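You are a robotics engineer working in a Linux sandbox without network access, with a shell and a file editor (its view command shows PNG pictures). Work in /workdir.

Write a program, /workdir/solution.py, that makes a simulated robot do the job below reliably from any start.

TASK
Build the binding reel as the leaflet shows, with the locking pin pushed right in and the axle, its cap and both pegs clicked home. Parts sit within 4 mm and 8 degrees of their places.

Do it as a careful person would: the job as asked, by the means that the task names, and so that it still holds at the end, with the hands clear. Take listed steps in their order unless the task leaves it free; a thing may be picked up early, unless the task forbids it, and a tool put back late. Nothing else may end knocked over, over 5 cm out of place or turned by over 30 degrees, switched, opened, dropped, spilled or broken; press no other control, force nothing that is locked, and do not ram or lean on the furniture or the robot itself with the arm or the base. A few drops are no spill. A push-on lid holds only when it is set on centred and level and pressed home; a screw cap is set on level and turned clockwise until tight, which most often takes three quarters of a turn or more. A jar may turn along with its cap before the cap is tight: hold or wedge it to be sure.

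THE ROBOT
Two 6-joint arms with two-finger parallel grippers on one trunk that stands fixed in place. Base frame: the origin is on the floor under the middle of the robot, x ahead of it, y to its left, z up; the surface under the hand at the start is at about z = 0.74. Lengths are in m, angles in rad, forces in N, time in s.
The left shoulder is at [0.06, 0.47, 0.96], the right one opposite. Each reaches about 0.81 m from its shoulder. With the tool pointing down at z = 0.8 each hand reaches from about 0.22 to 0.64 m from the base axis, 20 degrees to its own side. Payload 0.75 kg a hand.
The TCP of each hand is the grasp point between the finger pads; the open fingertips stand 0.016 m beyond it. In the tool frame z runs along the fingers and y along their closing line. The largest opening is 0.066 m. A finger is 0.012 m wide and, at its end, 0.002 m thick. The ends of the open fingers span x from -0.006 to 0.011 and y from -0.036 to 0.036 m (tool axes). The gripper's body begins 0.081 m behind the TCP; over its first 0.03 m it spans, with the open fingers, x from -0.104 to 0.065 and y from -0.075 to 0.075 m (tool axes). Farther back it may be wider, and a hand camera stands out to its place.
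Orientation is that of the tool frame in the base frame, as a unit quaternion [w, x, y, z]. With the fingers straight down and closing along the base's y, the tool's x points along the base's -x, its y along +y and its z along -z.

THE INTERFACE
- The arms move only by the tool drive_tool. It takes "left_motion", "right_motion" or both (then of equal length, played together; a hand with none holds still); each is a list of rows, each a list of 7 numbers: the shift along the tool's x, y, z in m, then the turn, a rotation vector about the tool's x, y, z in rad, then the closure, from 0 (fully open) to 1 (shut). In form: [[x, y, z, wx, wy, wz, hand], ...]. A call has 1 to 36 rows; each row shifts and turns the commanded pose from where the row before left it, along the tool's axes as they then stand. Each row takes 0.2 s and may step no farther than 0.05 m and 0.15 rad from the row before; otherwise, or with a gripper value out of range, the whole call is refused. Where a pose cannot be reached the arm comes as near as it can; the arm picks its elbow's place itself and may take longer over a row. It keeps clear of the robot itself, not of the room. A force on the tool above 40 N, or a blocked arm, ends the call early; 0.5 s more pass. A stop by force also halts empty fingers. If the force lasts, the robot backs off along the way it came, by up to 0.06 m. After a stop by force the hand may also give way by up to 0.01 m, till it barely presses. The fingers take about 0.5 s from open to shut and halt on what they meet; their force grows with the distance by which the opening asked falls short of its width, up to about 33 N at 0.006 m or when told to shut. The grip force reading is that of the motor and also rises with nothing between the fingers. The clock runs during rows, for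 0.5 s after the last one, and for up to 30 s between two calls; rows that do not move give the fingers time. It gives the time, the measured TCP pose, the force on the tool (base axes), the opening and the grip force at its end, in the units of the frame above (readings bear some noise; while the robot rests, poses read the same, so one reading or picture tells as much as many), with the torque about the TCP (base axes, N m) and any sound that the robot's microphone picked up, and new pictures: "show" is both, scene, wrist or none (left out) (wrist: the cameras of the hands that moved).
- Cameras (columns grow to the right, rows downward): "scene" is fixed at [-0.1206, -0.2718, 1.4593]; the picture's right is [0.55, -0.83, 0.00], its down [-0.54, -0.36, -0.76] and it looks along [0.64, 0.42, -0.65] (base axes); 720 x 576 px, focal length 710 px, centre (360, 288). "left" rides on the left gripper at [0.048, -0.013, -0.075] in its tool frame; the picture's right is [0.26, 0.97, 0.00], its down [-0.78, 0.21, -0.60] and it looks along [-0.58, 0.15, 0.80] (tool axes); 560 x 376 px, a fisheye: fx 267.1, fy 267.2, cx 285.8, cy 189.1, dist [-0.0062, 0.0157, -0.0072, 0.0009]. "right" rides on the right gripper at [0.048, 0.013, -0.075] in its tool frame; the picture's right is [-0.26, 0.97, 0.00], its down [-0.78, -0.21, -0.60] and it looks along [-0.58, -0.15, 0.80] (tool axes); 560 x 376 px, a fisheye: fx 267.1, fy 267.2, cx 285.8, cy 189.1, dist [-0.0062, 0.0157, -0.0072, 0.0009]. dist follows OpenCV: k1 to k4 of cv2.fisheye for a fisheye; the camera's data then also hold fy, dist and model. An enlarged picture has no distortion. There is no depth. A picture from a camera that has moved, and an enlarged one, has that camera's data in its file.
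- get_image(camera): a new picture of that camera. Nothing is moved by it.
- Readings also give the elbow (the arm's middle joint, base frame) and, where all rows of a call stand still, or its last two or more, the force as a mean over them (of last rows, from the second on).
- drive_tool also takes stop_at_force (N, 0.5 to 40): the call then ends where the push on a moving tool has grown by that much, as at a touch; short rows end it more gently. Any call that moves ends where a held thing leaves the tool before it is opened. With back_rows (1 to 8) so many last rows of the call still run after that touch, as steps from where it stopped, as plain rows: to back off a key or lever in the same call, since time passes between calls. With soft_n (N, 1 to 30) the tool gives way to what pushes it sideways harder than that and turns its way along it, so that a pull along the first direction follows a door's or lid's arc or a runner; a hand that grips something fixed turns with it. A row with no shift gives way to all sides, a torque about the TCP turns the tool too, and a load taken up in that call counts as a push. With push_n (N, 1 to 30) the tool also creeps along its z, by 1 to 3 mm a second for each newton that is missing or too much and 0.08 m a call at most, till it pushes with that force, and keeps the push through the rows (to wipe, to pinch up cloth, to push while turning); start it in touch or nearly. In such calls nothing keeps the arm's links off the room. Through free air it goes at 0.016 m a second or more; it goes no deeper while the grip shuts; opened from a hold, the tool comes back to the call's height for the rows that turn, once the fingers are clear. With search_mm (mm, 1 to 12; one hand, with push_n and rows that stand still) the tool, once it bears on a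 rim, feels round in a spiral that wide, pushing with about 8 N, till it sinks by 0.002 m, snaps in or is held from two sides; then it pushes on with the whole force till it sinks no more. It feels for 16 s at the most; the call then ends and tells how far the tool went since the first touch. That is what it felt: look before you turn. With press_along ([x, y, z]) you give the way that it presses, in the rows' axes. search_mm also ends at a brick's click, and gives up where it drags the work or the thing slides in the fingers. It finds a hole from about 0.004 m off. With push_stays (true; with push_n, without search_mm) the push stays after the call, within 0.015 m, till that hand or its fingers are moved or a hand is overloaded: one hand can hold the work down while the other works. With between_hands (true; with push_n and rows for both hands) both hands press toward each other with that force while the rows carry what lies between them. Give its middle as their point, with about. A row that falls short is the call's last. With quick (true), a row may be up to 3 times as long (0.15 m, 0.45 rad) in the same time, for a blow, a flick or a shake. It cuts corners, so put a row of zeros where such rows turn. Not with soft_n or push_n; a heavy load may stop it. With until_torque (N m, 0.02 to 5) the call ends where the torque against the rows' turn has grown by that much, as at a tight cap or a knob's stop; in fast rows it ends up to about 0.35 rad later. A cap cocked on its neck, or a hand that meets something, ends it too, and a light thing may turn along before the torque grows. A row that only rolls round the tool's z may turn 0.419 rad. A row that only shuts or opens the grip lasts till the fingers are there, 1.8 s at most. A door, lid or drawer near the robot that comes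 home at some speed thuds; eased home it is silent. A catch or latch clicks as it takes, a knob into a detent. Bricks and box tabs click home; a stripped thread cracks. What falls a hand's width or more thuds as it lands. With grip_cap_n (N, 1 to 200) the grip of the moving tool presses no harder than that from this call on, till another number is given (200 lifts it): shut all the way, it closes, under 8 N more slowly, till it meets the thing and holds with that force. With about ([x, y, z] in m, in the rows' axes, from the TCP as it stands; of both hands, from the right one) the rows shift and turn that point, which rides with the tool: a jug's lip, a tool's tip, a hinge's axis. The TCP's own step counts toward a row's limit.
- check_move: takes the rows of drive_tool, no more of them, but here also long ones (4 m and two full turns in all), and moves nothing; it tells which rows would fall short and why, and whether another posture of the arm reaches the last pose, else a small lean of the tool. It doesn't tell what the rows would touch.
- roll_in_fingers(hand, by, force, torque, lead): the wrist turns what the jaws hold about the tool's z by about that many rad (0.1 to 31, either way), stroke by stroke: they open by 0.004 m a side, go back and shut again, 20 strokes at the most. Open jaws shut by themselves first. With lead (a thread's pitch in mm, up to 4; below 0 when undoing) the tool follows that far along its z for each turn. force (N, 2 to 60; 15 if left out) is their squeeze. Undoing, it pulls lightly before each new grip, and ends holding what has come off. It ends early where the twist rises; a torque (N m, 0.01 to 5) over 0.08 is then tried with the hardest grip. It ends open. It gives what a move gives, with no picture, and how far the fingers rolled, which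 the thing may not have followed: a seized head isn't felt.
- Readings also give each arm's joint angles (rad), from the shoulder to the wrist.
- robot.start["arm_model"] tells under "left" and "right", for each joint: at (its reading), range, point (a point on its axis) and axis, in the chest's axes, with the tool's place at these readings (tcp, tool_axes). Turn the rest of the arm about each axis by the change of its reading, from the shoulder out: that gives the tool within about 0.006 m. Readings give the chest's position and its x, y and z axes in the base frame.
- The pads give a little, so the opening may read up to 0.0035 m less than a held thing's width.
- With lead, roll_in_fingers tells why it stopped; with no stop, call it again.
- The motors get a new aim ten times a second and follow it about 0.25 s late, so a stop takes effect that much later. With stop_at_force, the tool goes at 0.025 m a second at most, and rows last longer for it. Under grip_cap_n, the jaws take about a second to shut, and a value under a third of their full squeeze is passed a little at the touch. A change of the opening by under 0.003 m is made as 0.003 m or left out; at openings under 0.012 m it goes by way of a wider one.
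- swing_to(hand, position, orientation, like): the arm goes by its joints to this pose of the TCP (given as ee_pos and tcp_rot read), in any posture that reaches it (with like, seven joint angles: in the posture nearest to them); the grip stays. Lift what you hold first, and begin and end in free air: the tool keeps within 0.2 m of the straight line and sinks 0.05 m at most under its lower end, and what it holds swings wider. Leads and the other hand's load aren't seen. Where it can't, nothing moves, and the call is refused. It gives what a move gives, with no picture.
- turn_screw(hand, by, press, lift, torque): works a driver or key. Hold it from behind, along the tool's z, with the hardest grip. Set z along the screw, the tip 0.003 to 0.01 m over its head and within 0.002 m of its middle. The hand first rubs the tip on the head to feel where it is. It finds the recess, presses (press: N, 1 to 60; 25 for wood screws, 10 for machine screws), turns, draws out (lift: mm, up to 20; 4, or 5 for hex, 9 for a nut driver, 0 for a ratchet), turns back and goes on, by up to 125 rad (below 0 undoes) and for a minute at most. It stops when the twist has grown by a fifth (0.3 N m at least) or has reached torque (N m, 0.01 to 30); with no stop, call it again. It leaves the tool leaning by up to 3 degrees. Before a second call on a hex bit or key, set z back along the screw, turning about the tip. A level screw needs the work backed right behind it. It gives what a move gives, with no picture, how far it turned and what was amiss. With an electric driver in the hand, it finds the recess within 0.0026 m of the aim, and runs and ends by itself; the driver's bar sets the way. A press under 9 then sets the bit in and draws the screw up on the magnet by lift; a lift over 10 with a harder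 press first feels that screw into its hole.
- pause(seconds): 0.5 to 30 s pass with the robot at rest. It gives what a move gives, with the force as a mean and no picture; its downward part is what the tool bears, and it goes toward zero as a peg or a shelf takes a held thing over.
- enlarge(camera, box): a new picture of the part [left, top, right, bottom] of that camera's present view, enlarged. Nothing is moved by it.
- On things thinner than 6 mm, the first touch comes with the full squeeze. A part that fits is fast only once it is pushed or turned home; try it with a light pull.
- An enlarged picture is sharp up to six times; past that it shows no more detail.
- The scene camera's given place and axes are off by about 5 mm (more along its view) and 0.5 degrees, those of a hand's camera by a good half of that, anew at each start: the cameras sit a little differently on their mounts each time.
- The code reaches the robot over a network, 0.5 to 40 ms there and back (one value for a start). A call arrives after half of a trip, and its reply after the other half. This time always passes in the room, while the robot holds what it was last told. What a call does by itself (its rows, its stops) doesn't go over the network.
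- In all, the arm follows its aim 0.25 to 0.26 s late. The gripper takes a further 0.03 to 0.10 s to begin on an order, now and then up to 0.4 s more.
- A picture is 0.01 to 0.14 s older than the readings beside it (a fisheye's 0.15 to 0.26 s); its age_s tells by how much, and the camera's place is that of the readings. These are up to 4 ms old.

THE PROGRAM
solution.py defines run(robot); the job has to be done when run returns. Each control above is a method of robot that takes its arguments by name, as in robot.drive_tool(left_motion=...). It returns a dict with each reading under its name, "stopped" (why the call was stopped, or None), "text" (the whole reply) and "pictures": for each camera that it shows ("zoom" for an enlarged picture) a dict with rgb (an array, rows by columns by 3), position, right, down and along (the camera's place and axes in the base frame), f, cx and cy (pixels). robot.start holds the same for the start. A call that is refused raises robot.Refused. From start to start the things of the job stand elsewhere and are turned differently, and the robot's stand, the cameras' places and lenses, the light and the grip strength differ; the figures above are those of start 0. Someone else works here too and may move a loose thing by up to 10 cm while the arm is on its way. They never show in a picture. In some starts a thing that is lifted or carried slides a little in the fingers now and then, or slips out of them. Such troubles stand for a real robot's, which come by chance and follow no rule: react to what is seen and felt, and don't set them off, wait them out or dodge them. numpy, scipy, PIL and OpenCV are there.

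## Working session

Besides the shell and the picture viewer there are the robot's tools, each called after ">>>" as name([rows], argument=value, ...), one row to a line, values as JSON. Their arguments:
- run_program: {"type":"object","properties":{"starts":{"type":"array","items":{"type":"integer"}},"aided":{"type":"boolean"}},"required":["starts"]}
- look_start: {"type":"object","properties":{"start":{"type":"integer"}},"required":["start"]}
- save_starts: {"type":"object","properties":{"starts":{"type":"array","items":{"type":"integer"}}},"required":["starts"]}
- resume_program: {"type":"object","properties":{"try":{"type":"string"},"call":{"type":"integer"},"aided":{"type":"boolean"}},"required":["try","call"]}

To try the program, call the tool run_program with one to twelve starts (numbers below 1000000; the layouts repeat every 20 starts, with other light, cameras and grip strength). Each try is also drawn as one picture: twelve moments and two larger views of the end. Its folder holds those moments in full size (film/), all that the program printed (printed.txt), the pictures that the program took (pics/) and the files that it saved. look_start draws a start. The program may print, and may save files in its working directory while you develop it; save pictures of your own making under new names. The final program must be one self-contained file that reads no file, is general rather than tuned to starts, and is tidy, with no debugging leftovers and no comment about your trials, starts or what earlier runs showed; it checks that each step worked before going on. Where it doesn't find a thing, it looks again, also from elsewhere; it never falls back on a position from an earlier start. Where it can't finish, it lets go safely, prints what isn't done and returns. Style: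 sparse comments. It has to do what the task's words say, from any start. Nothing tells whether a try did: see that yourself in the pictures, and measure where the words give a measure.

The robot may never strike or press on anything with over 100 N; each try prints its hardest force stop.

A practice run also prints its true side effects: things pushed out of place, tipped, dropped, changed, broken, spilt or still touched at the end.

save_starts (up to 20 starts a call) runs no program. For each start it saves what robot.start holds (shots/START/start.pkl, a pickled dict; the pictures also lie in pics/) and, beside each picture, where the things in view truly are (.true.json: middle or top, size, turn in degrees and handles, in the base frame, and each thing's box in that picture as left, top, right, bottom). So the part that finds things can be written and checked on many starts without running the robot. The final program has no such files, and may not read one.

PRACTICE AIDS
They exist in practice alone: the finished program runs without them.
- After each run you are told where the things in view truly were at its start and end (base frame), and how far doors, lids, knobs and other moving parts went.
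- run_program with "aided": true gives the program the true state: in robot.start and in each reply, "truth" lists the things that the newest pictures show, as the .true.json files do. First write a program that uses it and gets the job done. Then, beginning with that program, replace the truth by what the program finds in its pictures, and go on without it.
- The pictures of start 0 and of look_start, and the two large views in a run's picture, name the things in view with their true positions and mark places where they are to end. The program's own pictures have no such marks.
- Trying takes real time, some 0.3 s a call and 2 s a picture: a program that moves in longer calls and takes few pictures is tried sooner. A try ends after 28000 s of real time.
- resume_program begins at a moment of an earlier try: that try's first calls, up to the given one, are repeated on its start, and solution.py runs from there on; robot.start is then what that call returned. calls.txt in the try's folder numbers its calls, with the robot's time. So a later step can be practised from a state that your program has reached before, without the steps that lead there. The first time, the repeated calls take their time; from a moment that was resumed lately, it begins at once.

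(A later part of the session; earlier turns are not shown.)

```bash
cd /workdir; cat src/plan.py
```

```text
ROBOT = "left", "right", "left arm", "right arm"
STAND = [Shape().block((0, 0.176), span(y, 0.15), (0.7, 0.856), BLACK) for y in (-0.6, -0.3, 0, 0.3, 0.6)] \
    + [Shape().rod((0.8, 0.98), 0.1, BLACK, centre=shoulder(hand)[:2]) for hand in SIDE]


def leaflet_foot(world):
    """The leaflet stands behind the trays; nothing is to go beyond this x."""
    return np.mean([world.pose(name)[0, 3] for name in OWNER]) + 0.18


class Room:
    """How freely one hand, with what it holds, can be placed among the other things."""

    def __init__(self, world, hand, gap=None, skip=(), load=None):
        self.world, self.hand = world, hand
        bodies = world.bodies()
        held = [name for name in bodies if world.parent.get(name) == hand]
        gap = world.gap[hand] if gap is None else gap
        self.points = np.vstack([hand_shape(2 * round(gap * 500)).skin] + ([] if load is None else [load])
                                + [at(world.local[name], SHAPES[name].skin) for name in held if name not in skip])
        self.things = [(shape, inv(T), at(T, shape.middle)) for name, (shape, T) in bodies.items()
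                       if name not in (hand, hand + " arm", *held, *skip)]
        self.things += [(shape, np.eye(4), shape.middle) for shape in STAND]
        self.leaflet = leaflet_foot(world)
        self.loads = [at(world.local[name], SHAPES[name].middle) for name in held]

    def clearance(self, q, far=0.03, behind=np.inf):
        T, joints, _ = chain(self.hand, q + self.world.offsets[self.hand])
        points = at(T @ self.world.local[self.hand], self.points[self.points[:, 2] < behind])
        forearm = np.linspace(joints[2], joints[3], 8)
        before = np.maximum(self.leaflet + 0.5 * (points[:, 2] - TABLE) - points[:, 0], points[:, 2] - 1.02)
        least = min(far, points[:, 2].min() - TABLE, np.maximum(before, np.abs(points[:, 1] - 0.2) - 0.3).min())
        for shape, back, middle in self.things:
            near = points[((points - middle) ** 2).sum(1) < (shape.radius + least) ** 2]
            if len(near) and least > -0.002:
                least = min(least, shape.clearance(at(back, near), least).min())
            if np.linalg.norm(forearm - middle, axis=1).min() < shape.radius + 0.08:
                least = min(least, shape.clearance(at(back, forearm), 0.08).min() - 0.045)
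        return least

    def ease(self, T):
        """From 0 at the arm's limits to 1 well within them; None out of reach."""
        q = self.world.joints_for(self.hand, T, 0.004)
        if q is None:
            return None, -1.0
        true = q + self.world.offsets[self.hand]
        stretch = UPPER + FORE - np.linalg.norm(chain(self.hand, true)[1][3] - shoulder(self.hand))
        return q, min(stretch / 0.06, (true - LOW).min() / 0.5, (HIGH - true).min() / 0.5, 1.0)

    def rate(self, poses, wanted=0.012):
        """How good a run of poses is: above 0 if all are within reach and touch nothing."""
        joints, ease = zip(*map(self.ease, poses))
        if min(ease) < 0:
            return -1.0
        free = min(self.clearance(q, wanted) for q in joints) / wanted
        return np.sqrt(min(ease) * free) if free > 0 else free / 10

    def low_ways(self, start, goal, t):
        """Joint paths that keep the load low and near the straight line, so that it can't fall far."""
        rng = np.random.default_rng(0)
        for load, size in itertools.product(self.loads, np.linspace(0, 0.12, 80)):
            turning, shifting = (np.clip((t - 0.5) * (1 + late) + 0.5, 0, 1) for late in rng.uniform(0, 0.4, 2))
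            poses = [self.world.tool(self.hand, q) for q in [start, *(start + turning * (goal - start))]]
            spots, (leave, arrive) = np.array([at(T, load) for T in poses]), size * rng.uniform((-1, -1, 0), (0.3, 1, 1), (2, 3))
            shifts = (spots[0] + shifting * (spots[-1] - spots[0]) - spots[1:]
                      + np.abs(np.sin(np.pi * t)) ** 0.7 * (leave + t * (arrive - leave)))
            path = [self.world.joints_for(self.hand, pose(shift) @ T) for shift, T in zip(shifts, poses[1:])]
            if all(q is not None for q in path) and np.abs(np.diff([start, *path], axis=0)).max() < 0.35:
                yield np.array(path)

    def arcs(self, start, goal, t):
        """Joint paths that swing ever wider."""
        up, rng = -np.eye(6)[1], np.random.default_rng(0)
        arcs = [(lift * up, lift * up, late) for lift, late in ((0, 0), (0.15, 0), (0.3, 0), (0.3, 0.2), (0.5, 0.2))]
        arcs += [(*(rng.uniform(0, 0.7, (2, 1)) * up + rng.normal(size=(2, 6)) * wide), rng.uniform(0, 0.6))
                 for wide in np.linspace(0.05, 0.5, 150)]
        for leave, arrive, late in arcs:
            yield (start + np.clip((t - 0.5) * (1 + late) + 0.5, 0, 1) * (goal - start)
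                   + np.abs(np.sin(np.pi * t)) ** 0.8 * (leave + t * (arrive - leave)))

    def passable(self, path, first, last):
        """Whether a joint path keeps clear of things, the more so the farther it is from ends with these clearances."""
        true = path[1:-1] + self.world.offsets[self.hand]
        if (true < LOW).any() or (true > HIGH).any():
            return False
        steps = np.diff([np.r_[fk(self.hand, q)[:3, 3], 0.08 * q] for q in path], axis=0)
        gone = np.r_[0, np.cumsum(np.linalg.norm(steps, axis=1))]
        return all(self.clearance(np.array([np.interp(s, gone, joint) for joint in path.T]))
                   >= min(0.7 * first + 0.15 * s, 0.7 * last + 0.15 * (gone[-1] - s), 0.025)
                   for s in np.random.default_rng(0).permutation(np.arange(0.01, gone[-1], 0.02)))

    def route(self, goal):
        """Joint angles that lead to the goal, round what stands in the way; None if there is no way."""
        start, t = self.world.q[self.hand], np.linspace(0, 1, 21)[1:, None]
        first, last = self.clearance(start), self.clearance(goal)
        paths = itertools.chain(self.low_ways(start, goal, t), self.arcs(start, goal, t)) if last > -0.002 else ()
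        return next((list(path) for path in paths if self.passable(np.vstack([start, path]), first, last)), None)


# The hand's pose on a part, the width held, how much wider the fingers open, and the point that it may turn about.
Grasp = namedtuple("Grasp", "pose width slack pivot", defaults=[0.018, np.zeros(3)])
SNUG = 0.01


def grasps(point, straight, toward, closing, tilts, depth, width, slack=0.018):
    """Grasps that pinch `point` that deep behind the fingertips, at each tilt and either way round."""
    return [Grasp(aim(point, np.cos(t) * straight + np.sin(t) * toward, k * closing) @ pose(Z * depth - TIP), width, slack)
            for t in np.radians(tilts) for k in (1, -1)]


def across(height, tilts, depth, width, side=X, closing=Y):
    """Spare grasps from one side at a height of the part, leaning toward its foot or, below 0, toward its head."""
    return grasps((0, 0, height), side, -Z, closing, tilts, depth, width, 0.012)


def by_bore(radius, half):
    """Grasps for a wheel that lies flat, with the corner of one fingertip in its bore and the other on its rim."""
    return [Grasp(pose((-0.0055, 0, face * (half - 0.0038)), rot(-0.05 * face * Y))
                  @ aim((0.0035 - radius / 2, 0, 0), -face * Z, k * X) @ pose(R=rot(Y * 0.62)) @ pose(0.0042 * X - TIP),
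                  radius - 0.006, SNUG) for face in (1, -1) for k in (1, -1)]


BY_HANDLE = [grasp._replace(pivot=HANDLE) for grasp in grasps(HANDLE + 0.019 * Z, -Z, -X, Y, (20, 45), 0.006, 0.013)]
ANY_SPIN = np.radians(np.arange(-180, 180, 10))
# In the part's frame: how it is best taken, how else if it lies awkwardly, and how it may be turned about its z.
Hold = namedtuple("Hold", "grasps spare spins")
PEG_HOLD = Hold(grasps((0, 0, 0.033), -Z, X, Y, (25, 40), 0.006, 0.014),
                across(0.035, (38, 0), 0.003, 0.014) + across(0.018, (0, -30, -60), 0.003, 0.014), ANY_SPIN)
HOLDS = {
    "post": Hold(grasps((0, 0, 0.07), -Z, Y, X, (15, 25, 35), 0.01, 0.024),
                 [grasp for side, closing, width in ((Y, X, 0.024), (X, Y, 0.04)) for k in (1, -1)
                  for grasp in across(0.085, (65, 40, 0), 0.005, width, k * side, closing)
                  + across(0.035, (0, -35), 0.005, width, k * side, closing)], [0]),
    "pin": Hold(grasps((0, 0, 0.042), X, -Z, Y, (28, 35), 0.004, 0.008),
                across(0.045, (15,), 0.003, 0.008) + across(0.076, (0, 30), 0.004, 0.018)
                + across(0.022, (0, -30), 0.0025, 0.008), ANY_SPIN),
    "axle": Hold(grasps((0, 0, 0.064), X, -Z, Y, (0, 15, 30), 0.008, 0.01),
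                 across(0.06, (0, 20), 0.0035, 0.01) + across(0.09, (0, 30), 0.003, 0.01)
                 + across(0.032, (0, -30), 0.0035, 0.01), ANY_SPIN),
    "spacer": Hold(grasps((0, 0, 0), X, -Z, Y, (0, 20, 40), 0.003, 0.026),
                   across(0.002, (0, 55, 90), 0.003, 0.026) + across(-0.002, (-40,), 0.003, 0.026), ANY_SPIN),
    "plain disc": Hold(grasps((-0.033, 0, 0), X, Y, Z, (0,), 0, 0.008), by_bore(0.055, 0.004), ANY_SPIN),
    "roll": Hold(grasps((-0.025, 0, 0), X, Y, Z, (0,), 0, 0.032), by_bore(0.0377, 0.016), ANY_SPIN),
    "crank disc": Hold(grasps((-0.041, 0, 0), X, Y, Z, (0,), 0, 0.008), BY_HANDLE + by_bore(0.055, 0.004), ANY_SPIN),
    "cap": Hold(grasps((0, 0, 0.01), X, -Z, Y, (0, 20, 40), 0.003, 0.027),
                across(0.012, (0, 55, 90), 0.003, 0.027) + across(0.006, (-30, -60, -90), 0.003, 0.027), ANY_SPIN),
    "first peg": PEG_HOLD,
    "second peg": PEG_HOLD,
    "bar": Hold(grasps((-0.028, 0, 0.007), -Z, X, Y, (25, 33, 40), 0.003, 0.022),
                grasps((-0.028, 0, 0.007), -Z, X, Y, (0,), 0.003, 0.022, 0.012)
                + grasps((-0.024, 0.003, 0.006), -Y, X, Z, (0, 35), 0.004, 0.012, 0.012)
                + grasps((-0.024, -0.003, 0.006), Y, X, Z, (0, 35), 0.004, 0.012, 0.012), [0, np.pi]),
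}
OWNER = {"red tray": "left", "green tray": "right"}
# How far short of their seats the fingers must let go of parts, and how far from the axle wheels are pushed.
SHORT = {"pin": 0.035, "roll": 0.02}
BRACED = "axle", "cap"
WHEELS = {"spacer": 0.011, "plain disc": 0.014, "roll": 0.019, "crank disc": 0.014}


def best(options):
    """The (score, choice) pair with the highest score."""
    return max(options, key=lambda pair: pair[0])


def standoff(name, grasp):
    """How far back from a grasp the fingertips are well clear of the part."""
    return max(TIP[2] - at(inv(grasp), SHAPES[name].corners)[:, 2].min() + 0.025, 0.045)


def leaves_room(hand, name, T):
    """From 0 to 1, how well the hand at pose T keeps to its own side, where the other one has to hold the base down."""
    return max(1 - 1.3 * (SIDE[hand] * T[1, 2] + 0.4) ** 2, 0.15) if name in BRACED else 1


def plan_place(world, hand, name, grasp):
    """The best turn of a part about its axis for putting it in with this grasp: (score, place on the base)."""
    part, room = PARTS[name], Room(world, hand, grasp.width + 0.008, skip=(name, *ROBOT))
    if name in WHEELS and name != "spacer" and abs(grasp.pose[2, 1]) < 0.5 and grasp.width > 0.02:
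        return 0, None
    host, options = world.pose(part.host), []
    for place in [part.place @ spun(spin) for spin in HOLDS[name].spins]:
        poses = [host @ place_on_host(name, place) @ along(d) @ grasp.pose for d in (SHORT.get(name, 0), part.stroke + 0.02)]
        options.append((room.rate(poses, 0.02) * leaves_room(hand, name, poses[0]), place))
    return best(options)


def compatible(held, taken):
    """Whether one hand can take a part with one grasp while the other holds it with another."""
    for out, back, loose, wide in ((0, 0, 0, 0), (0, 0, 0, 12), (0, 0, 7, 0), (0.012, 0, 7, 0), (0, 0.012, 0, 12),
                                   (0.03, 0, 7, 0), (0, 0.03, 0, 12)):
        giver, taker = hand_shape(round(held.width * 1000) + loose), hand_shape(round(taken.width * 1000) + wide)
        T = along(out) @ inv(held.pose) @ taken.pose @ along(-back)
        if giver.clearance(at(T, taker.skin), 0.004).min() < 0.003 or taker.clearance(at(inv(T), giver.skin), 0.004).min() < 0.003:
            return False
    return taken.slack > SNUG


def turned(name, grasp, step=1):
    """The grasps that are as good as this one by the part's symmetry."""
    spins = HOLDS[name].spins
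    poses = [pose(grasp.pivot) @ spun(spin) @ pose(-grasp.pivot) @ grasp.pose for spin in spins[::step if len(spins) > 2 else 1]]
    if name == "crank disc":
        poses = [T for T in poses if (T[0, 2] < 0.1 if grasp.pivot.any() else at(T, TIP)[0] < 0.015)]
    return [grasp._replace(pose=T) for T in poses]


@lru_cache(None)
def passes_to(name, i, j):
    every = HOLDS[name].grasps + HOLDS[name].spare
    return any(compatible(every[i], taken) for taken in turned(name, every[j], 3))


class Choices:
    """The ways to take a part, from where it lies or out of the other hand."""

    def __init__(self, world, name, tried=()):
        self.world, self.name, self.tried, self.rated = world, name, tried, {}
        self.grasps = HOLDS[name].grasps + HOLDS[name].spare

    def worth(self, hand, i, passes=2):
        """How well the part goes in from this grasp, if need be after so many passes from hand to hand."""
        if (hand, i, passes) not in self.rated:
            if not passes:
                worth = plan_place(self.world, hand, self.name, self.grasps[i])[0]
            elif (worth := self.worth(hand, i, 0)) < 0.05:
                onward = sorted(((self.worth(OTHER[hand], j, passes - 1), j) for j in range(len(self.grasps))), reverse=True)
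                worth = max(worth, next((0.05 * then for then, j in onward if then > 0 and passes_to(self.name, i, j)), 0))
            self.rated[hand, i, passes] = worth
        return self.rated[hand, i, passes]

    def access(self, hand, grasps, T):
        """The best of these grasps, all equally wide, for taking the part at pose T: (score, grasp)."""
        width, slack, options = grasps[0].width, grasps[0].slack, [(-1, None)]
        shut, wide = (Room(self.world, hand, gap, skip=(self.name, *ROBOT)) for gap in (width, width + slack))
        for grasp in grasps:
            G = raised(T @ grasp.pose, 0.0015)
            if G[2, 2] < -0.35 and shut.rate([G], 0.004) > -0.03:
                score = min(wide.rate([G, G @ along(-0.04)], 0.008), shut.rate([G, raised(G, 0.05)], 0.004))
                again = sum(np.linalg.norm(apart(G, other)[3:]) < 0.6 for other in self.tried)
                options.append((score * (2 - G[2, 2]) / 3 * 0.7 ** again, grasp))
        return best(options)

    def pick(self, T):
        """The hand and grasp that suit both taking the part at pose T and putting it in: (score, (hand, grasp))."""
        options = [(0, None)]
        for i, grasp in enumerate(self.grasps):
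            if i == len(HOLDS[self.name].grasps) and best(options)[0] > 0.1:
                break
            for hand in SIDE:
                score, taken = self.access(hand, turned(self.name, grasp), T)
                score *= (1.3 if hand == OWNER[PARTS[self.name].tray] else 1) * (0.2 if grasp.slack == SNUG else 1)
                if score > best(options)[0]:
                    options.append((score * self.worth(hand, i), (hand, taken)))
        return best(options)

    def hand_over(self):
        """Where the hand that has the part offers it, and the other hand's grasp: (score, (pose, grasp))."""
        world, giver, options = self.world, self.world.parent[self.name], [(0, None)]
        taker, held = OTHER[giver], Grasp(inv(world.local[self.name]), world.gap[giver])
        rooms = {hand: Room(world, hand, skip=(self.name, *ROBOT)) for hand in SIDE}
        offers = [(rooms[giver].rate([T], 0.03), T) for point in ((0.37, 0, 0.92), (0.37, 0.05, 1.0))
                  for _, T in leanings(point, (0.3, -SIDE[giver], -0.6), (0, 0.45, 0.9))]
        for i in sorted(range(len(self.grasps)), key=lambda i: -self.worth(taker, i)):
            for grasp in turned(self.name, self.grasps[i], 3):
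                if 0.6 * self.worth(taker, i) > best(options)[0] and compatible(held, grasp):
                    reaches = [(score, T, T @ inv(held.pose) @ grasp.pose) for score, T in offers if score > 0.4]
                    options += [(self.worth(taker, i) * score * rooms[taker].rate([N, N @ along(-0.06)], 0.03), (T, grasp))
                                for score, T, N in reaches if (N[1, 2] - T[1, 2]) * SIDE[giver] > 0.7]
        return best(options)


def leanings(point, way, leans):
    """Tool poses with the fingertips' foremost edge on a point, leaning from that way by these angles, to all sides."""
    poses = [(lean, aim(point, way, (0.6, 0.8, 0.01)) @ spun(turn) @ pose(R=rot(X * lean)) @ spun(roll))
             for lean in leans for turn in np.linspace(0, 2 * np.pi, 12 if lean else 1, endpoint=False)
             for roll in np.arange(8) * np.pi / 4]
    return [(lean, T @ pose(-TIP - 0.0045 * X * np.clip(4 * T[:3, 0] @ unit(way), -1, 1))) for lean, T in poses]


def in_view(world, hand, T, target):
    """From 0 to 1, how near the middle of the hand's picture the target lies."""
    return np.clip(unit(at(inv(T @ world.local[hand + " camera"]), target))[2] / 0.8, 0, 1)


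def plan_push(world, name, seat):
    """The hand, and its pose in the part's frame, for pushing a part to its seat: (score, (hand, pose))."""
    top, options = (SHAPES[name].solids[0].points if name in WHEELS else SHAPES[name].corners)[:, 2].max(), []
    points = [(0, 0, top)] if name not in WHEELS else spatial(WHEELS[name] * 1j ** np.arange(1, 4), top)
    for hand in SIDE:
        room = Room(world, hand, 0, skip=(name, *ROBOT))
        for point in points:
            for lean, G in leanings(point, -Z, (0, 0.3, 0.55, 0.8)):
                score = room.rate([seat @ along(d) @ G for d in (0, 0.03 + SHORT.get(name, 0))])
                options.append((score * np.cos(lean) ** 2 * (1 - 0.5 * abs(G[2, 1])) * leaves_room(hand, name, seat @ G), (hand, G)))
    return best(options)


def plan_hold_down(world, hand, target):
    """A pose of shut fingertips on the deck that keeps clear of the work at the target, and the way to just before it."""
    room, B, options = Room(world, hand, 0, skip=["base"]), world.pose("base"), []
    for x, y in itertools.product((0.11, 0.07, 0.03, -0.01, -0.045), (0.068, 0.035, -0.035, -0.068)):
        for lean, T in leanings(at(B, (x, y, DECK)), -Z, (0, 0.3, 0.55, 0.75, 0.95)):
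            if T[:3, 2] @ B[:3, 1] * y < 0.002:
                score = max(room.ease(T)[1], 0) ** 0.3 * np.cos(lean) * (1 + 2 * x) * (3 + in_view(world, hand, T, target))
                options.append((score, T))
    chosen = 0, None, None
    for score, T in sorted(options, key=lambda pair: -pair[0]):
        if score <= 1.1 * chosen[0]:
            break
        free, before = room.clearance(world.joints_for(hand, T), 0.035, -0.015), world.joints_for(hand, T @ along(-0.035))
        score *= min(free, -1 if before is None else room.clearance(before, 0.035)) / 0.035
        if (score > max(1.1 * chosen[0], 0.3)
                and SHAPES["base"].clearance(at(inv(B) @ raised(T, 0.012), room.points)).min() > 0.008
                and (path := Room(world, hand, 0).route(before))):
            chosen = score, T, path
    return chosen[1:]


def plan_put_down(world, hand, name):
    """The hand's pose that lays what it holds back in its cradle, or else on a free spot: (score, pose)."""
    part, bodies, grasp = PARTS[name], world.bodies(), inv(world.local[name])
    bare, laden = Room(world, hand, skip=[name]), Room(world, hand)
    spots = [np.array([x, y, 0.002]) for x in np.arange(0.32, 0.58, 0.05) for y in np.arange(-0.2, 0.65, 0.06)]
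    options = [(laden, 1, pose(spot + Z * support_height(bodies, spot)) @ T) for spot in spots for T in resting_poses(name)[::8]]
    if part.cradle is not None:
        options += [(bare, 5, raised(world.pose(part.tray) @ part.cradle @ spun(spin), 0.002)) for spin in HOLDS[name].spins]
    return best((worth * room.rate([T @ grasp, raised(T @ grasp, 0.05)], 0.002), T @ grasp) for room, worth, T in options)


def plan_view(world, hand, target, distance, shapes, want=None, keep=0.025):
    """The way to where a hand's camera best sees these things near the target point, or None.

    `want` rates the line of sight.
    """
    room, bodies, mount, options = Room(world, hand), world.bodies(), world.local[hand + " camera"], []
    gaze = rot(Y * 0.2)
    for rise in np.radians([12, 25, 40, 55, 70, 88]):
        for turn in np.linspace(0, 2 * np.pi, int(20 * np.cos(rise)) + 1, endpoint=False):
            sight = rot(Z * turn) @ rot(Y * rise) @ X
            for far in (distance, 1.3 * distance, 1.7 * distance):
                poses = [aim(target - far * sight, sight, np.cross(Z, sight)) @ spun(roll) @ pose(R=gaze)
                         @ pose(-mount[:3, 3]) for roll in np.arange(-3, 3) * np.pi / 3]
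                score, q = best((ease - 0.05 * np.abs(q - world.q[hand]).sum(), q) if ease > 0 else (-9, q)
                                for q, ease in map(room.ease, poses))
                if score > -9:
                    options.append(((want(sight) if want else 1) * distance / far * np.clip(score + 0.8, 0.1, 1), q))
    chosen = 0, None
    for score, q in sorted(options, key=lambda pair: -pair[0]):
        if score <= chosen[0]:
            break
        if room.clearance(q, keep + 0.001) > keep:
            eye = (world.tool(hand, q) @ mount)[:3, 3]
            shown = min(share_in_sight(bodies, name, eye, target, (hand, hand + " arm")) for name in shapes) if shapes else 1
            if score * shown > chosen[0] and (path := room.route(q)):
                chosen = score * shown, path
    return chosen[1]


def share_in_sight(bodies, name, eye, target, skip):
    """How much of a thing's edges near the target the other things leave in sight."""
    shape, T = bodies[name]
    points = at(T, shape.edges(at(inv(T), eye), 0.004)[0])
    points = points[np.argsort(np.linalg.norm(points - target, axis=1))[:120]]
    depth, free = np.linalg.norm(points - eye, axis=1), np.ones(len(points), bool)
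    for other, (shape, T) in bodies.items():
        if other != name and other not in skip:
            free &= shape.first_hit(at(inv(T), eye), unit(points - eye) @ T[:3, :3])[0] > depth - 0.002
    return free.mean()
```

```bash
cd /workdir; grep -n "axle" runs/045_start118/trace.txt | head -60; sed -n 1,5p runs/045_start118/trace.txt
```

```text
112:fetch axle from red tray left 1.29 [-0.17  0.01 -0.98]
113: #223 l: red tray 0.66/0.50/249 0.7mm 0.5d; red tray 0.65/0.50/248 0.9mm 0.6d; axle 0.74/0.65/326 1.4mm 2.0d
116: #230 l: axle 0.81/0.63/284 0.4mm 0.7d
118:place axle 0.99 [-0.05 -0.34 -0.94]
119: #235 l: base 0.91/0.78/162 1.1mm 0.3d; post 0.75/0.31/242 1.0mm 0.5d; axle 0.76/0.62/283 0.2mm 0.5d
120: #239 s: base 0.98/0.94/122 0.2mm 0.0d; post -; axle 0.30/0.19/34 0.4mm 0.1d; axle 0.31/0.19/34 2.6mm 1.3d; axle 0.27/0.07/23 7.9mm 6.0d
121: #242 l: base 0.97/0.79/125 0.5mm 0.1d; post 0.84/0.80/228 1.1mm 0.4d; axle 0.77/0.62/283 0.1mm 0.7d
122: #246 r: base 0.97/0.93/207 3.4mm 0.6d; post 0.79/0.72/547 0.6mm 1.2d; axle 0.69/0.57/228 1.1mm 1.6d
123: #249 s: base 0.98/0.93/121 0.1mm 0.0d; post -; axle 0.30/0.15/38 0.2mm 0.2d; axle 0.27/0.10/39 3.9mm 3.4d; axle 0.30/0.12/42 9.2mm 6.8d
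124: #252 l: base 0.97/0.78/125 0.4mm 0.1d; post 0.85/0.81/236 0.6mm 0.4d; axle 0.78/0.67/292 0.6mm 1.0d
132: #272 r: base 0.98/0.95/205 0.3mm 0.1d; post 0.81/0.73/553 0.7mm 0.7d; axle 0.68/0.50/224 3.8mm 3.2d
133: #275 s: base 0.98/0.93/121 0.1mm 0.0d; post -; axle 0.32/0.18/32 0.4mm 0.4d; axle 0.30/0.14/34 2.9mm 2.4d; axle 0.30/0.16/34 3.3mm 1.9d
134: #278 l: base 0.99/0.84/122 0.4mm 0.0d; post 0.85/0.80/229 0.6mm 0.2d; axle 0.78/0.58/294 0.7mm 0.9d
139: #285 l: base 1.00/0.97/130 0.6mm 0.2d; post 0.87/0.83/214 0.5mm 1.1d; axle 0.83/0.54/256 0.4mm 0.7d
151: #309 l: base 0.95/0.92/401 0.2mm 0.3d; post 0.86/0.76/198 1.4mm 1.9d; axle 0.90/0.81/334 3.0mm 2.5d
152: #312 s: base 0.85/0.46/187 0.3mm 0.1d; post 0.91/0.00/17 0.6mm 0.5d; axle 0.68/0.40/177 0.8mm 0.3d
154:push axle left 0.65
155: #317 l: base 0.93/0.88/557 1.8mm 0.8d; post 0.92/0.90/153 0.7mm 0.5d; axle 0.89/0.69/89 0.8mm 0.9d
168: #345 l: base 0.93/0.90/568 0.3mm 0.3d; post 0.93/0.91/144 0.4mm 0.7d; axle -
169: #348 s: base 0.92/0.89/485 0.4mm 0.2d; post 0.77/0.73/396 1.6mm 0.6d; axle 0.73/0.70/270 1.8mm 2.2d
171:push axle left 0.66
172: #355 l: base 0.94/0.90/513 1.8mm 0.8d; post 0.83/0.70/379 1.3mm 0.8d; axle 0.83/0.64/335 0.9mm 0.5d
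185: #380 l: base 0.94/0.90/505 0.7mm 0.3d; post 0.88/0.80/398 2.2mm 3.8d; axle 0.75/0.21/293 3.5mm 4.9d
186: #383 s: base 0.93/0.89/498 0.5mm 0.1d; post 0.72/0.66/381 1.1mm 2.5d; axle 0.71/0.58/258 2.6mm 1.3d
188:push axle left 0.72
189: #389 l: base 0.93/0.91/513 0.5mm 0.5d; post 0.85/0.73/380 0.4mm 0.7d; axle 0.83/0.66/329 0.8mm 0.5d
203: #415 l: base 0.93/0.89/522 0.4mm 0.3d; post 0.81/0.57/376 1.8mm 3.5d; axle 0.71/0.10/278 2.0mm 5.6d
204: #418 s: base 0.91/0.87/492 0.2mm 0.2d; post 0.40/0.24/226 0.3mm 2.0d; post 0.79/0.68/397 3.0mm 3.7d; axle 0.66/0.20/242 1.3mm 1.3d; axle 0.74/0.66/266 1.6mm 2.6d
206:push axle left 0.67
207: #424 l: base 0.92/0.87/527 0.3mm 0.2d; post 0.85/0.79/367 1.9mm 1.0d; axle 0.40/0.21/168 1.0mm 0.4d; axle 0.83/0.71/339 0.2mm 2.6d
218: #447 l: base 0.92/0.89/479 0.4mm 0.3d; post 0.88/0.77/401 2.2mm 3.4d; axle 0.34/0.18/140 5.9mm 2.3d; axle 0.79/0.24/274 5.5mm 7.5d
219: #450 s: base 0.91/0.88/499 0.2mm 0.2d; post 0.68/0.59/372 1.1mm 2.1d; axle 0.42/0.36/149 3.8mm 0.3d; axle 0.72/0.65/267 3.8mm 3.0d
221:push axle left 0.72
222: #456 l: base 0.90/0.74/529 0.4mm 0.5d; post 0.80/0.61/365 0.8mm 0.4d; axle 0.82/0.68/339 1.4mm 0.4d
229: #475 l: base 0.87/0.83/481 0.5mm 0.3d; post 0.79/0.64/370 2.0mm 2.2d; axle 0.72/0.29/263 2.7mm 4.7d
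230: #478 s: base 0.92/0.88/472 0.3mm 0.2d; post 0.80/0.74/398 1.4mm 0.6d; axle 0.31/0.04/127 1.5mm 0.2d; axle 0.62/0.44/231 1.9mm 6.5d
232:  TRUE axle age 0 [ 7.45 -2.68 -7.  ] tilt 98 base [0.408, 0.122, 0.766] 168.0
233:== axle call 478 t 863.5 real 1756 cpu 244
241: #497 r: base 0.92/0.88/248 2.0mm 0.4d; post 0.81/0.57/286 0.4mm 0.5d; axle 0.28/0.06/161 2.0mm 0.4d; axle 0.88/0.75/445 4.2mm 3.7d; spacer 0.77/0.72/666 0.2mm 0.0d
242: #501 s: base 0.92/0.88/454 0.1mm 0.2d; post 0.62/0.32/207 0.8mm 0.2d; post 0.62/0.32/208 1.0mm 0.4d; axle 0.63/0.19/205 0.8mm 0.5d; axle 0.64/0.44/206 1.0mm 2.2d; spacer 0.81/0.74/87 1.1mm 0.2d
243: #504 r: base 0.96/0.89/233 0.7mm 0.1d; post 0.90/0.82/192 0.7mm 0.2d; axle 0.90/0.74/355 1.5mm 0.6d; spacer 0.79/0.74/634 0.3mm 0.2d
253: #518 r: base 0.98/0.96/310 0.6mm 0.2d; post 0.89/0.84/172 0.5mm 0.1d; axle 0.51/0.15/241 1.2mm 1.1d; axle 0.80/0.61/330 3.4mm 2.3d; spacer 0.81/0.77/536 0.2mm 0.1d
263: #532 r: base 0.93/0.90/270 0.6mm 0.4d; post 0.80/0.69/302 0.7mm 0.5d; axle 0.58/0.08/120 0.7mm 1.3d; axle 0.59/0.17/128 0.5mm 1.7d; spacer 0.76/0.72/623 5.4mm 0.2d
264: #535 s: base 0.93/0.88/487 0.8mm 0.2d; post 0.71/0.64/360 1.1mm 0.4d; axle 0.77/0.63/237 2.9mm 1.0d; spacer 0.83/0.80/256 1.0mm 0.4d
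267: #541 l: base 0.88/0.84/255 1.5mm 0.5d; post 0.76/0.70/389 1.8mm 1.4d; axle 0.89/0.63/127 1.3mm 0.1d; spacer 0.71/0.62/516 0.5mm 0.2d
269: #548 l: base 0.87/0.81/222 0.5mm 0.2d; post 0.73/0.64/371 1.1mm 0.5d; axle 0.87/0.68/104 0.4mm 0.2d; spacer 0.68/0.59/463 1.1mm 1.1d
270: #551 s: base 0.93/0.90/446 0.3mm 0.2d; post 0.74/0.68/377 1.2mm 0.2d; axle 0.87/0.84/120 0.6mm 0.1d; spacer 0.86/0.81/263 0.8mm 0.4d
281: #569 r: base 0.94/0.83/500 1.2mm 0.4d; post 0.83/0.77/215 1.4mm 0.3d; axle 0.81/0.73/179 0.6mm 0.2d; plain disc 0.50/0.16/478 0.2mm 0.2d; plain disc 0.50/0.16/478 0.2mm 0.2d; plain disc 0.52/0.05/459 7.1mm 7.7d
282: #573 s: base 0.94/0.89/493 0.1mm 0.2d; post 0.65/0.54/185 0.6mm 0.3d; post 0.67/0.55/188 0.8mm 0.6d; axle 0.83/0.77/154 0.3mm 0.1d; plain disc 0.83/0.69/508 0.7mm 0.3d
283: #576 r: base 0.94/0.85/477 0.3mm 0.1d; post 0.79/0.73/212 1.2mm 0.1d; axle 0.88/0.82/162 0.3mm 0.1d; plain disc 0.51/0.15/485 1.1mm 0.4d; plain disc 0.51/0.15/482 1.2mm 0.2d; plain disc 0.53/0.05/461 6.8mm 7.6d
288: #591 r: base 0.92/0.84/488 0.6mm 0.1d; post 0.88/0.85/260 1.4mm 0.4d; axle 0.81/0.55/167 0.2mm 0.3d; plain disc 0.52/0.19/465 0.4mm 0.3d; plain disc 0.52/0.19/465 0.4mm 0.3d; plain disc 0.52/0.19/467 0.4mm 0.3d
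295: #602 r: base 0.89/0.84/324 0.5mm 0.2d; post 0.93/0.91/440 2.5mm 0.4d; axle 0.82/0.74/228 1.7mm 2.5d; plain disc 0.65/0.28/450 2.3mm 4.3d; plain disc 0.55/0.34/354 2.3mm 3.4d
296: #605 s: base 0.92/0.86/321 0.1mm 0.2d; post 0.84/0.72/358 0.9mm 0.3d; axle 0.69/0.66/166 0.6mm 0.5d; plain disc 0.86/0.72/620 0.6mm 0.2d
299: #611 l: base 0.84/0.76/243 1.2mm 0.4d; post -; axle 0.92/0.45/106 0.6mm 0.1d; plain disc 0.86/0.78/568 0.7mm 0.5d
302: #620 l: base 0.74/0.65/226 0.3mm 0.1d; post -; axle 0.86/0.49/125 0.6mm 0.4d; plain disc 0.88/0.81/560 2.9mm 2.1d
303: #623 s: base 0.91/0.80/262 0.2mm 0.2d; post 0.84/0.70/360 0.8mm 0.4d; axle 0.80/0.71/90 0.1mm 0.0d; plain disc 0.87/0.71/613 0.6mm 0.6d
306: #628 l: base 0.84/0.78/223 0.3mm 0.1d; post -; axle 0.86/0.62/116 0.4mm 0.0d; plain disc 0.88/0.82/564 0.2mm 0.4d
309: #636 l: base 0.79/0.70/221 0.6mm 0.1d; post -; axle 0.86/0.58/134 0.5mm 0.2d; plain disc 0.89/0.83/563 2.9mm 1.7d
310: #639 s: base 0.91/0.75/254 0.4mm 0.2d; post 0.85/0.74/358 0.8mm 0.3d; axle 0.83/0.75/81 0.1mm 0.0d; plain disc 0.84/0.71/587 0.5mm 0.5d
313: #644 l: base 0.92/0.83/229 0.3mm 0.1d; post -; axle 0.83/0.63/149 0.3mm 0.1d; plain disc 0.87/0.80/555 0.2mm 0.5d
 #4 l: left 0.89/0.74/596 3.9mm 0.8d
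 #8 r: right 0.89/0.76/596 2.7mm 0.9d
SEARCH green tray (0.45, -0.1)
 #12 find s green tray True 0.70/0.57/158 [ 434. -147.  752.] true [0.44, -0.145, 0.755] 0
 #15 r: 
```

```bash
cd /workdir; sed -n '60,232p' runs/045_start118/trace.txt | grep -v "^ #" | cut -c1-150
```

```text
  press 28.6 1.5 off [-0.1  -0.54 25.64] F [-8.36  4.4  -1.2 ] 
  press 21.5 2 off [ 0.49 -1.02 17.5 ] F [ 3.76 -2.9   0.4 ] 
  engaged [ 0.17 -0.3  17.1 ]
  press 12.1 1.5 off [ 0.52 -0.49 10.07] F [ 4.41 -2.05  0.2 ] 
  press 5.1 1.5 off [ 0.04 -0.12  3.11] F [-0.19 -0.55  0.8 ] 
  press 0.0 1.5 off [-0.41  0.01  1.37] F [ 0.22 -0.57  1.3 ] 
  press -1.6 3 off [-0.49  0.21 -0.21] F [-0.71 -0.04  8.3 ] 
  proud 0.17442583558675492 [ 0.2  -0.24  0.17  0.12  0.13  0.22] False
  TRUE post age 0 [-0.49  0.76 -0.  ] tilt 90 base [0.407, 0.123, 0.766] 168.0
== post call 143 t 274.8 real 607 cpu 82
fetch pin from red tray left 0.25 [ 0.57 -0.17 -0.81]
  trim 2.1106864577558255
  gap 0.0067 off [-0.25  0.58  0.47  0.6  -0.   -0.13]
  in hand [ 0.63 -0.68  1.58 -0.52 -0.98  0.15]
place pin 0.39 [ 0.01 -0.6  -0.8 ]
  miss [0.42 0.23 4.19] [ 0.29 -0.23 -0.35] ['scene', 'left']
  trim 0.37180510733774075
  press 64.0 0.5 off [-0.53 -0.4  63.97] F [-1.49  1.74  1.5 ] 
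  press 59.0 1.5 off [-0.87 -0.35 59.12] F [-1.33  2.21  2.85] 
  engaged [-0.47 -0.44 58.8 ]
  press 53.8 1.5 off [-0.32 -0.38 53.5 ] F [-1.74  2.14  2.22] 
  press 48.5 1.5 off [-0.41 -0.5  47.24] F [-2.03  1.77  1.04] 
  press 42.2 1.5 off [-0.35 -0.52 42.07] F [-1.15  2.29  2.43] 
  press 37.1 1.5 off [-0.28 -0.57 37.36] F [-0.21  1.46  1.54] 
  press 35.0 1.5 off [-0.41 -0.46 34.36] F [-1.63  2.43  2.37] 
  proud 34.5566961472297 [-0.09 -0.05 34.56 -0.46  1.38  0.  ] False
push pin left 0.44
  press 33.1 1.5 off [-1.64  1.8  28.26] F [-1.8   1.42  0.93] 
  press 23.3 1.5 off [-0.99  2.64 18.06] F [-1.2   4.16  0.87] 
  press 13.1 1.5 off [-1.51  2.68  8.98] F [-1.8   2.83  1.35] 
  press 4.0 1.5 off [-0.65  2.13  1.45] F [-1.7   4.38  0.93] 
  press -2.0 1.5 off [-0.58 -2.34  1.36] F [-0.8   1.63  3.44] 
  press -0.6 2.7 off [0.92 0.91 1.14] F [ 0.1  -1.38  3.66] 
  press -0.9 3.9 off [-0.25 -0.51  1.21] F [0.   2.89 5.53] 
  press -0.8 5.1 off [-0.25 -1.01  1.09] F [0.4  0.69 5.78] 
  proud -0.16271009740243675 [ 0.01  0.04 -0.16 -0.13  0.13  0.  ] False
  TRUE pin age 0 [0.4  0.75 0.  ] tilt 90 base [0.407, 0.123, 0.766] 168.0
== pin call 217 t 373.5 real 788 cpu 100
fetch axle from red tray left 1.29 [-0.17  0.01 -0.98]
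  trim 0.7816568009498679
  gap 0.0087 off [-0.51 -0.16  0.49 -0.09 -0.35  0.3 ]
  in hand [-0.12 -0.4   0.4  -0.41 -0.75  0.16]
place axle 0.99 [-0.05 -0.34 -0.94]
  miss [ 3.02 -2.    3.1 ] [-0.2  -0.45 -0.44] ['right', 'left']
  trim 0.8520619574346147
  press 14.0 0.5 off [ 0.95 -2.23 13.75] F [-0.77 -2.49  5.95] 
  press 8.8 1.5 off [ 4.36 -2.39 12.99] F [-2.58 -3.8  11.79] 
  press 11.0 2.0 off [ 5.47 -2.14 13.59] F [ 4.99 -0.17  0.54] W
  press 11.6 2.5 off [ 4.92 -1.99 13.54] F [ 2.74 -1.45  2.54] W
  press 11.5 3.0 off [ 5.2  -2.37 13.29] F [4.56 0.29 1.42] W
  miss [-2.53 -0.21  4.66] [ 0.69  3.49 -0.31] ['right', 'left']
  trim 0.5986022040107217
  press 14.0 0.5 off [-0.19 -0.43 12.97] F [-0.09 -2.32  3.81] 
  press 8.0 1.5 off [-1.41 -1.38  5.17] F [-1.05 -2.58  5.29] 
  engaged [-0.56 -0.31  5.76]
  press 0.8 1.5 off [-0.74  0.19 -0.02] F [-1.52 -2.39  6.93] 
  press -3.0 3 off [ 0.92  0.92 -0.92] F [-2.88 -3.13 11.3 ] 
hold down [0.11 0.07 0.02] [ 0.06  0.52 -0.85]
  holding [1.5, 1.7, 23.6] [ 2.96  1.66  1.47  0.68 -0.08 -0.38]
  press -2.7 4 off [ 2.53  3.04 -1.26] F [2.04 2.31 2.22] 
  press -2.8 7 off [ 2.42  3.26 -1.82] F [1.25 0.97 5.01] 
  press -3.3 9 off [ 2.08  3.07 -1.67] F [ 1.29 -1.92 13.1 ] 
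  press -3.2 11 off [ 0.74  3.28 -2.36] F [ 1.01 -2.19 15.22] 
  press -3.9 13 off [-0.7   2.72 -5.48] F [-0.03 -1.39 16.  ] 
  press -7.0 16 off [ -6.91   3.56 -15.74] F [-0.45 -0.71 17.76] 
  proud 2.7889537778742954 [ 0.37  0.22  2.79  1.03  1.45 -0.01] False
push axle left 0.65
  press 3.8 1.5 off [ 0.63 -2.62  2.04] F [-1.95 -2.17  2.34] 
  press -2.0 1.5 off [ 0.79  0.5  -1.7 ] F [-2.31 -2.73  4.59] 
hold down [-0.01  0.06  0.02] [ 0.06  0.52 -0.85]
  holding [0.7, 1.5, 21.7] [ 2.08  0.87  1.57  0.51 -0.35  0.05]
  press -3.8 4 off [-1.44  1.49 -3.72] F [1.47 0.36 4.67] 
  press -5.2 7 off [-1.9   2.43 -4.82] F [-4.53 -3.93 13.05] 
  press -6.3 9 off [-2.08  3.43 -5.1 ] F [-5.62 -4.76 16.46] 
  press -6.6 11 off [-2.11  3.61 -5.23] F [-7.07 -2.46 17.68] 
  press -6.7 13 off [-2.5   4.23 -5.5 ] F [-4.81 -3.92 19.48] 
  press -7.0 16 off [-3.22  5.09 -6.11] F [-6.2  -2.11 22.33] 
  press -7.6 19 off [-3.29  5.39 -6.4 ] F [-5.76 -3.08 25.  ] 
  press -7.9 22 off [-3.73  5.8  -6.99] F [-5.34 -3.18 27.99] 
  proud 1.9215474767387535 [-0.11  0.37  1.92  0.28  2.01  0.  ] False
push axle left 0.66
  press 1.6 1.5 off [-0.52 -1.2   0.55] F [-2.78 -2.79  2.74] 
  press -2.0 1.5 off [ 0.4   1.4  -1.22] F [-5.16 -3.5   5.68] 
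hold down [-0.01  0.06  0.02] [ 0.06  0.52 -0.85]
  holding [2.1, 3.8, 23.1] [ 2.04  1.3   1.47  0.51 -0.51  0.13]
  press -3.1 4 off [-2.09  2.83 -3.29] F [2.01 1.92 2.93] 
  press -4.8 7 off [-2.09  2.35 -3.68] F [-3.68 -1.36  9.67] 
  press -5.2 9 off [-2.24  2.82 -4.23] F [-6.44 -3.39 15.12] 
  press -5.7 11 off [-2.46  3.05 -4.33] F [-4.84 -2.05 15.19] 
  press -5.8 13 off [-2.29  3.39 -4.47] F [-7.11 -2.41 17.35] 
  press -6.0 16 off [-2.76  3.56 -4.86] F [-5.79 -3.38 20.14] 
  press -6.4 19 off [-3.62  3.96 -5.65] F [-6.32 -2.92 24.83] 
  press -7.2 22 off [-4.05  4.21 -5.88] F [-6.46 -2.12 26.19] 
  proud 2.568649880491878 [-0.82 -0.23  2.57 -0.65  2.86  0.  ] False
push axle left 0.72
  press 3.9 1.5 off [ 1.35 -2.34  2.24] F [-2.02 -2.19  2.1 ] 
  press -2.0 1.5 off [ 1.03  0.29 -0.3 ] F [-4.65 -3.18  5.98] 
  press -2.0 1.5 off [ 0.76  0.49 -0.81] F [-1.15 -2.21  5.8 ] 
hold down [-0.01  0.06  0.02] [ 0.06  0.52 -0.85]
  holding [1.0, 2.5, 20.6] [ 3.66  0.8   1.63  0.48 -0.37 -0.14]
  press -3.4 4 off [-0.55  2.35 -2.01] F [-3.56 -1.58  6.77] 
  press -3.5 7 off [-0.84  2.26 -2.32] F [-2.37 -0.3   9.36] 
  press -3.8 9 off [-0.91  2.1  -2.74] F [-2.19 -1.62 11.29] 
  press -4.2 11 off [-1.37  2.39 -3.07] F [-4.41 -1.42 13.58] 
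  press -4.6 13 off [-1.72  2.43 -3.29] F [-5.32 -1.6  15.05] 
  press -4.8 16 off [-2.2   2.8  -3.83] F [-5.76 -2.96 20.06] 
  press -5.3 19 off [-2.14  3.11 -3.94] F [-5.18 -2.12 22.54] 
  press -5.4 22 off [-2.62  3.06 -4.62] F [-5.51 -2.51 25.89] 
  proud 2.5906068085167764 [-0.96 -0.36  2.59 -1.81  4.74 -0.03] False
push axle left 0.67
  press 2.1 1.5 off [-0.15 -2.11  1.5 ] F [-2.15 -1.77  1.75] 
  press -2.0 1.5 off [-0.43  0.36 -0.64] F [-2.99 -2.8   3.58] 
hold down [-0.01  0.06  0.02] [ 0.06  0.52 -0.85]
  holding [4.4, 5.1, 19.1] [ 3.82  0.28  1.64  0.5  -0.26 -0.77]
  press -3.0 4 off [-1.45  1.11 -2.23] F [-1.6   0.75  3.48] 
  press -3.7 7 off [-2.62  1.36 -3.57] F [-5.11 -2.23 11.48] 
  press -5.1 9 off [-3.21  2.35 -4.29] F [-6.66 -2.96 13.33] 
  press -5.8 11 off [-3.89  2.88 -5.1 ] F [-5.62 -3.05 15.33] 
  press -6.6 13 off [-3.96  3.52 -5.59] F [-5.6  -2.54 18.19] 
  press -7.1 16 off [ -5.23 -29.12 -30.66] F [-2.02 -1.39  0.65] 
  proud 6.7261647801629625 [-0.47  0.34  6.73  2.    7.61 -0.11] False
push axle left 0.72
  press 7.9 1.5 off [-0.49 -2.22  5.91] F [-2.01 -2.03  1.46] 
  press 0.9 1.5 off [-0.37 -1.57 -1.03] F [-1.31 -2.79  1.73] 
hold down [-0.01  0.06  0.02] [ 0.06  0.52 -0.85]
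  holding [2.0, 0.7, 23.2] [ 3.2   0.45  1.75  0.56 -0.13 -0.48]
  press -3.9 4 off [-0.46 -5.87 -9.89] F [ 1.4  -0.64  0.35] 
  press -11.4 7 off [ -3.52  -8.73 -20.05] F [-1.81 -2.53  1.98] 
  proud 0.9868294058085549 [-0.84  0.39  0.99  1.24 10.44 -0.01] False
  TRUE axle age 0 [ 7.45 -2.68 -7.  ] tilt 98 base [0.408, 0.122, 0.766] 168.0
```

```bash
cd /workdir; cat exp/dev.py; cat tmp/lg.py; cat build.sh
```

```text
import pickle, time, os
np.set_printoptions(suppress=True, precision=2, linewidth=200)
say, TRACE = print, open("trace.txt", "w", buffering=1)
def print(*a, **k): say(*a, **k, file=TRACE)
T0 = time.time()
MM = np.array([1e3] * 3 + [57.3] * 3)
TRUE = {"reel base": "base", "reel post": "post", "locking pin": "pin", "binding roll": "roll", "guide bar": "bar",
        "reel axle": "axle", "axle cap": "cap", "guide peg": "peg", "green parts tray": "green tray", "red parts tray": "red tray"}


class Spy:
    """Development wrapper: counts calls and keeps replies."""
    def __init__(self, robot, n=0):
        self.r, self.n, self.start, self.Refused, self.truth, self.log = robot, n, robot.start, robot.Refused, {}, []
        self.note(robot.start)

    def note(self, reply):
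        for t in reply.get("truth") or []:
            self.truth[TRUE.get(t["name"], t["name"])] = dict(t, n=self.n)
        if "t" in reply:
            self.last = reply

    def __getattr__(self, name):
        if name.startswith("__"): raise AttributeError(name)
        def call(**kw):
            self.n += 1
            if time.time() - T0 > 7000 or self.last["t"] > 3500: raise TimeoutError("dev limit")
            reply = getattr(self.r, name)(**kw)
            self.note(reply)
            self.log.append((self.n, name, kw, {k: v for k, v in reply.items() if k != "pictures"}))
            odd = [l for l in reply["text"].split("\n") if not l.startswith(("t:", "left_e", "right_e", "left_mean", "right_mean", "left_tcp", "right_tcp", "left_con", "right_con", "left_mom", "right_mom", "left_fin", "right_fin", "left_grip_f", "right_grip_f", "left_joint", "right_joint", "chest", "left joints", "right joints", "stops so far"))] if "t" in reply else []
            if odd: print("   #%d" % self.n, name, odd, reply["stopped"] or "")
            return reply
        return call

    def __getstate__(self):
        return {}


def true_flat(spy, name):
    t = spy.truth[name]
    yaw = np.radians(t["yaw"])
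    if "tray" in name: yaw = wrap(2 * (yaw + np.pi / 2)) / 2
    return flat(t["centre"][0], t["centre"][1], TABLE, yaw)


def overlay(pic, items, others=()):
    im = np.ascontiguousarray(np.clip(pic.rgb, 0, 255).astype(np.uint8)[..., ::-1])
    for k, (shape, M) in enumerate(items):
        e = visible_edges(pic, shape, M, [o for j, o in enumerate(items) if j != k] + list(others), 4.0)
        if len(e["p"]):
            o, s = edge_peaks(pic, e, 3, 1)
            for p, oo, ss in zip(e["px"], o[:, 0], s[:, 0]):
                x, y = np.round(p).astype(int)
                im[y:y + 2, x:x + 2] = (0, 255, 0) if abs(oo) < 1.5 and ss > .15 else (255, 0, 255)
    return im


_match, _look, _shoot, _find, _mount, _slide, _survey, _init = Eyes.match, Eyes.look, Eyes.shoot, Eyes.sightings, Job.mount, Job.slide_base, Job.survey, Job.__init__
def match(self, camera, pics, name, *a, **k):
    M = self.world.between(camera + " camera", name)[0]
    f = _match(self, camera, pics, name, *a, **k)
    d = step_of(M, f.pose) * MM if f else 0
    self.notes.append(f"{name} {f.share:.2f}/{f.firm:.2f}/{f.support:.0f} {np.linalg.norm(d[:3]):.1f}mm {np.linalg.norm(d[3:]):.1f}d" if f else name + " -")
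    return f
def small(w): return dict(w.__dict__, P=w.P.astype(np.float32))
def shoot(self, camera, *a, **k):
    self.notes = []
    pics = _shoot(self, camera, *a, **k)
    os.makedirs("looks", exist_ok=True)
    jpg = lambda p: cv2.imencode(".jpg", np.clip(p.rgb, 0, 255).round().astype(np.uint8)[..., ::-1], [cv2.IMWRITE_JPEG_QUALITY, 97, cv2.IMWRITE_JPEG_SAMPLING_FACTOR, cv2.IMWRITE_JPEG_SAMPLING_FACTOR_444])[1]
    pickle.dump((camera, self.world.__dict__, [dict(p.__dict__, rgb=jpg(p), tone=None) for p in pics]), open("looks/%04d.pkl" % self.robot.n, "wb"))
    return pics
def look(self, camera, *a, **k):
    seen = _look(self, camera, *a, **k)
    print(f" #{self.robot.n} {camera[0]}:", "; ".join(self.notes))
    pickle.dump(small(self.world), open("looks/%04d.after" % self.robot.n, "wb"))
    return seen
def find(self, camera, name, *a, **k):
    seen = _find(self, camera, name, *a, **k)
    t = self.robot.truth.get("peg" if "peg" in name else name); V = self.world.pose(camera + " camera")
    print(f" #{self.robot.n} find {camera[0]} {name} {bool(seen)}", *[f"{f.share:.2f}/{f.firm:.2f}/{f.support:.0f} {(at(V @ f.pose, SHAPES[name].middle) * 1000).round()}" for f in seen[:3]], "true", t and t["centre"], t and t.get("tilt"))
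    return seen
_confirm = Eyes.confirm
def confirm(self, *a):
    ok = _confirm(self, *a)
    pickle.dump(small(self.world), open("looks/%04d.after" % self.robot.n, "wb"))
    return ok
Eyes.confirm = confirm
def stamp(job, tag):
    print(f"== {tag} call {job.robot.n} t {job.robot.last['t']} real {time.time() - T0:.0f} cpu {time.process_time():.0f}")
def mount(self, name):
    try: _mount(self, name)
    finally: truly(self, name); stamp(self, name)
def slide(self):
    _slide(self); stamp(self, "slid")
def survey(self):
    _survey(self); stamp(self, "survey")
def init(self, robot):
    _init(self, Spy(robot)); JOBS.append(self)
JOBS = []
Eyes.match, Eyes.look, Eyes.shoot, Eyes.sightings, Job.mount, Job.slide_base, Job.survey, Job.__init__ = match, look, shoot, find, mount, slide, survey, init


def truly(job, name):
    spy = job.robot
    if "base" not in spy.truth: return
    B = true_flat(spy, "base")
    t = spy.truth.get("peg" if "peg" in name else name)
    if t: print("  TRUE", name, "age", spy.n - t["n"], (at(inv(B), t["centre"]) - at(PARTS[name].place, SHAPES[name].middle)) * 1000, "tilt", t["tilt"], "base", spy.truth["base"]["centre"], spy.truth["base"]["yaw"])


_run = run
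def run(robot):
    import traceback
    try:
        _run(robot)
        say(*[l[:150] for l in open("trace.txt") if l.startswith(("Giving", "Trying"))][-4:], "END")
    except BaseException:
        print(traceback.format_exc()); say("FAILED", traceback.format_exc().split("\n")[-2])
    pickle.dump(JOBS[0].robot.log, open("log.pkl", "wb"))
    stamp(JOBS[0], "end")
# usage: lg.py run from to [hand]
exec(open('/workdir/tmp/lib.py').read())
L=pickle.load(open(sorted(glob.glob(f'/workdir/runs/{sys.argv[1]}*'))[0]+'/log.pkl','rb'))
for n,name,kw,r in L:
    if int(sys.argv[2])<=n<=int(sys.argv[3]) and 't' in r and name=='drive_tool':
        h=sys.argv[4] if len(sys.argv)>4 else 'left' if 'left_motion' in kw else 'right'
        rows=np.array(kw.get('left_motion') or kw.get('right_motion'))
        print(n,r['t'],'L' if 'left_motion' in kw else 'R',len(rows),'c%.2f'%rows[-1,6],np.array(r[h+'_ee_pos'])*1000,'F',r[h+'_contact_force'],'M',r[h+'_moment'],'gap',r[h+'_finger_gap'],*(['q',np.delete(r[h+'_joint angles'],2)] if os.environ.get('Q') else []),(r['stopped'] or '')[30:70], 'SNAP'*('snap' in r['text']),'THUD'*('thud' in r['text']))
#!/bin/bash
# usage: build.sh [extra dev files...]
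cd /workdir
f=""; for m in kin shapes colours vision parts world arm eyes find plan slide fitting job; do [ -f src/$m.py ] && f="$f src/$m.py"; done
cat $f "$@" > solution.py && python3 -m py_compile solution.py
```

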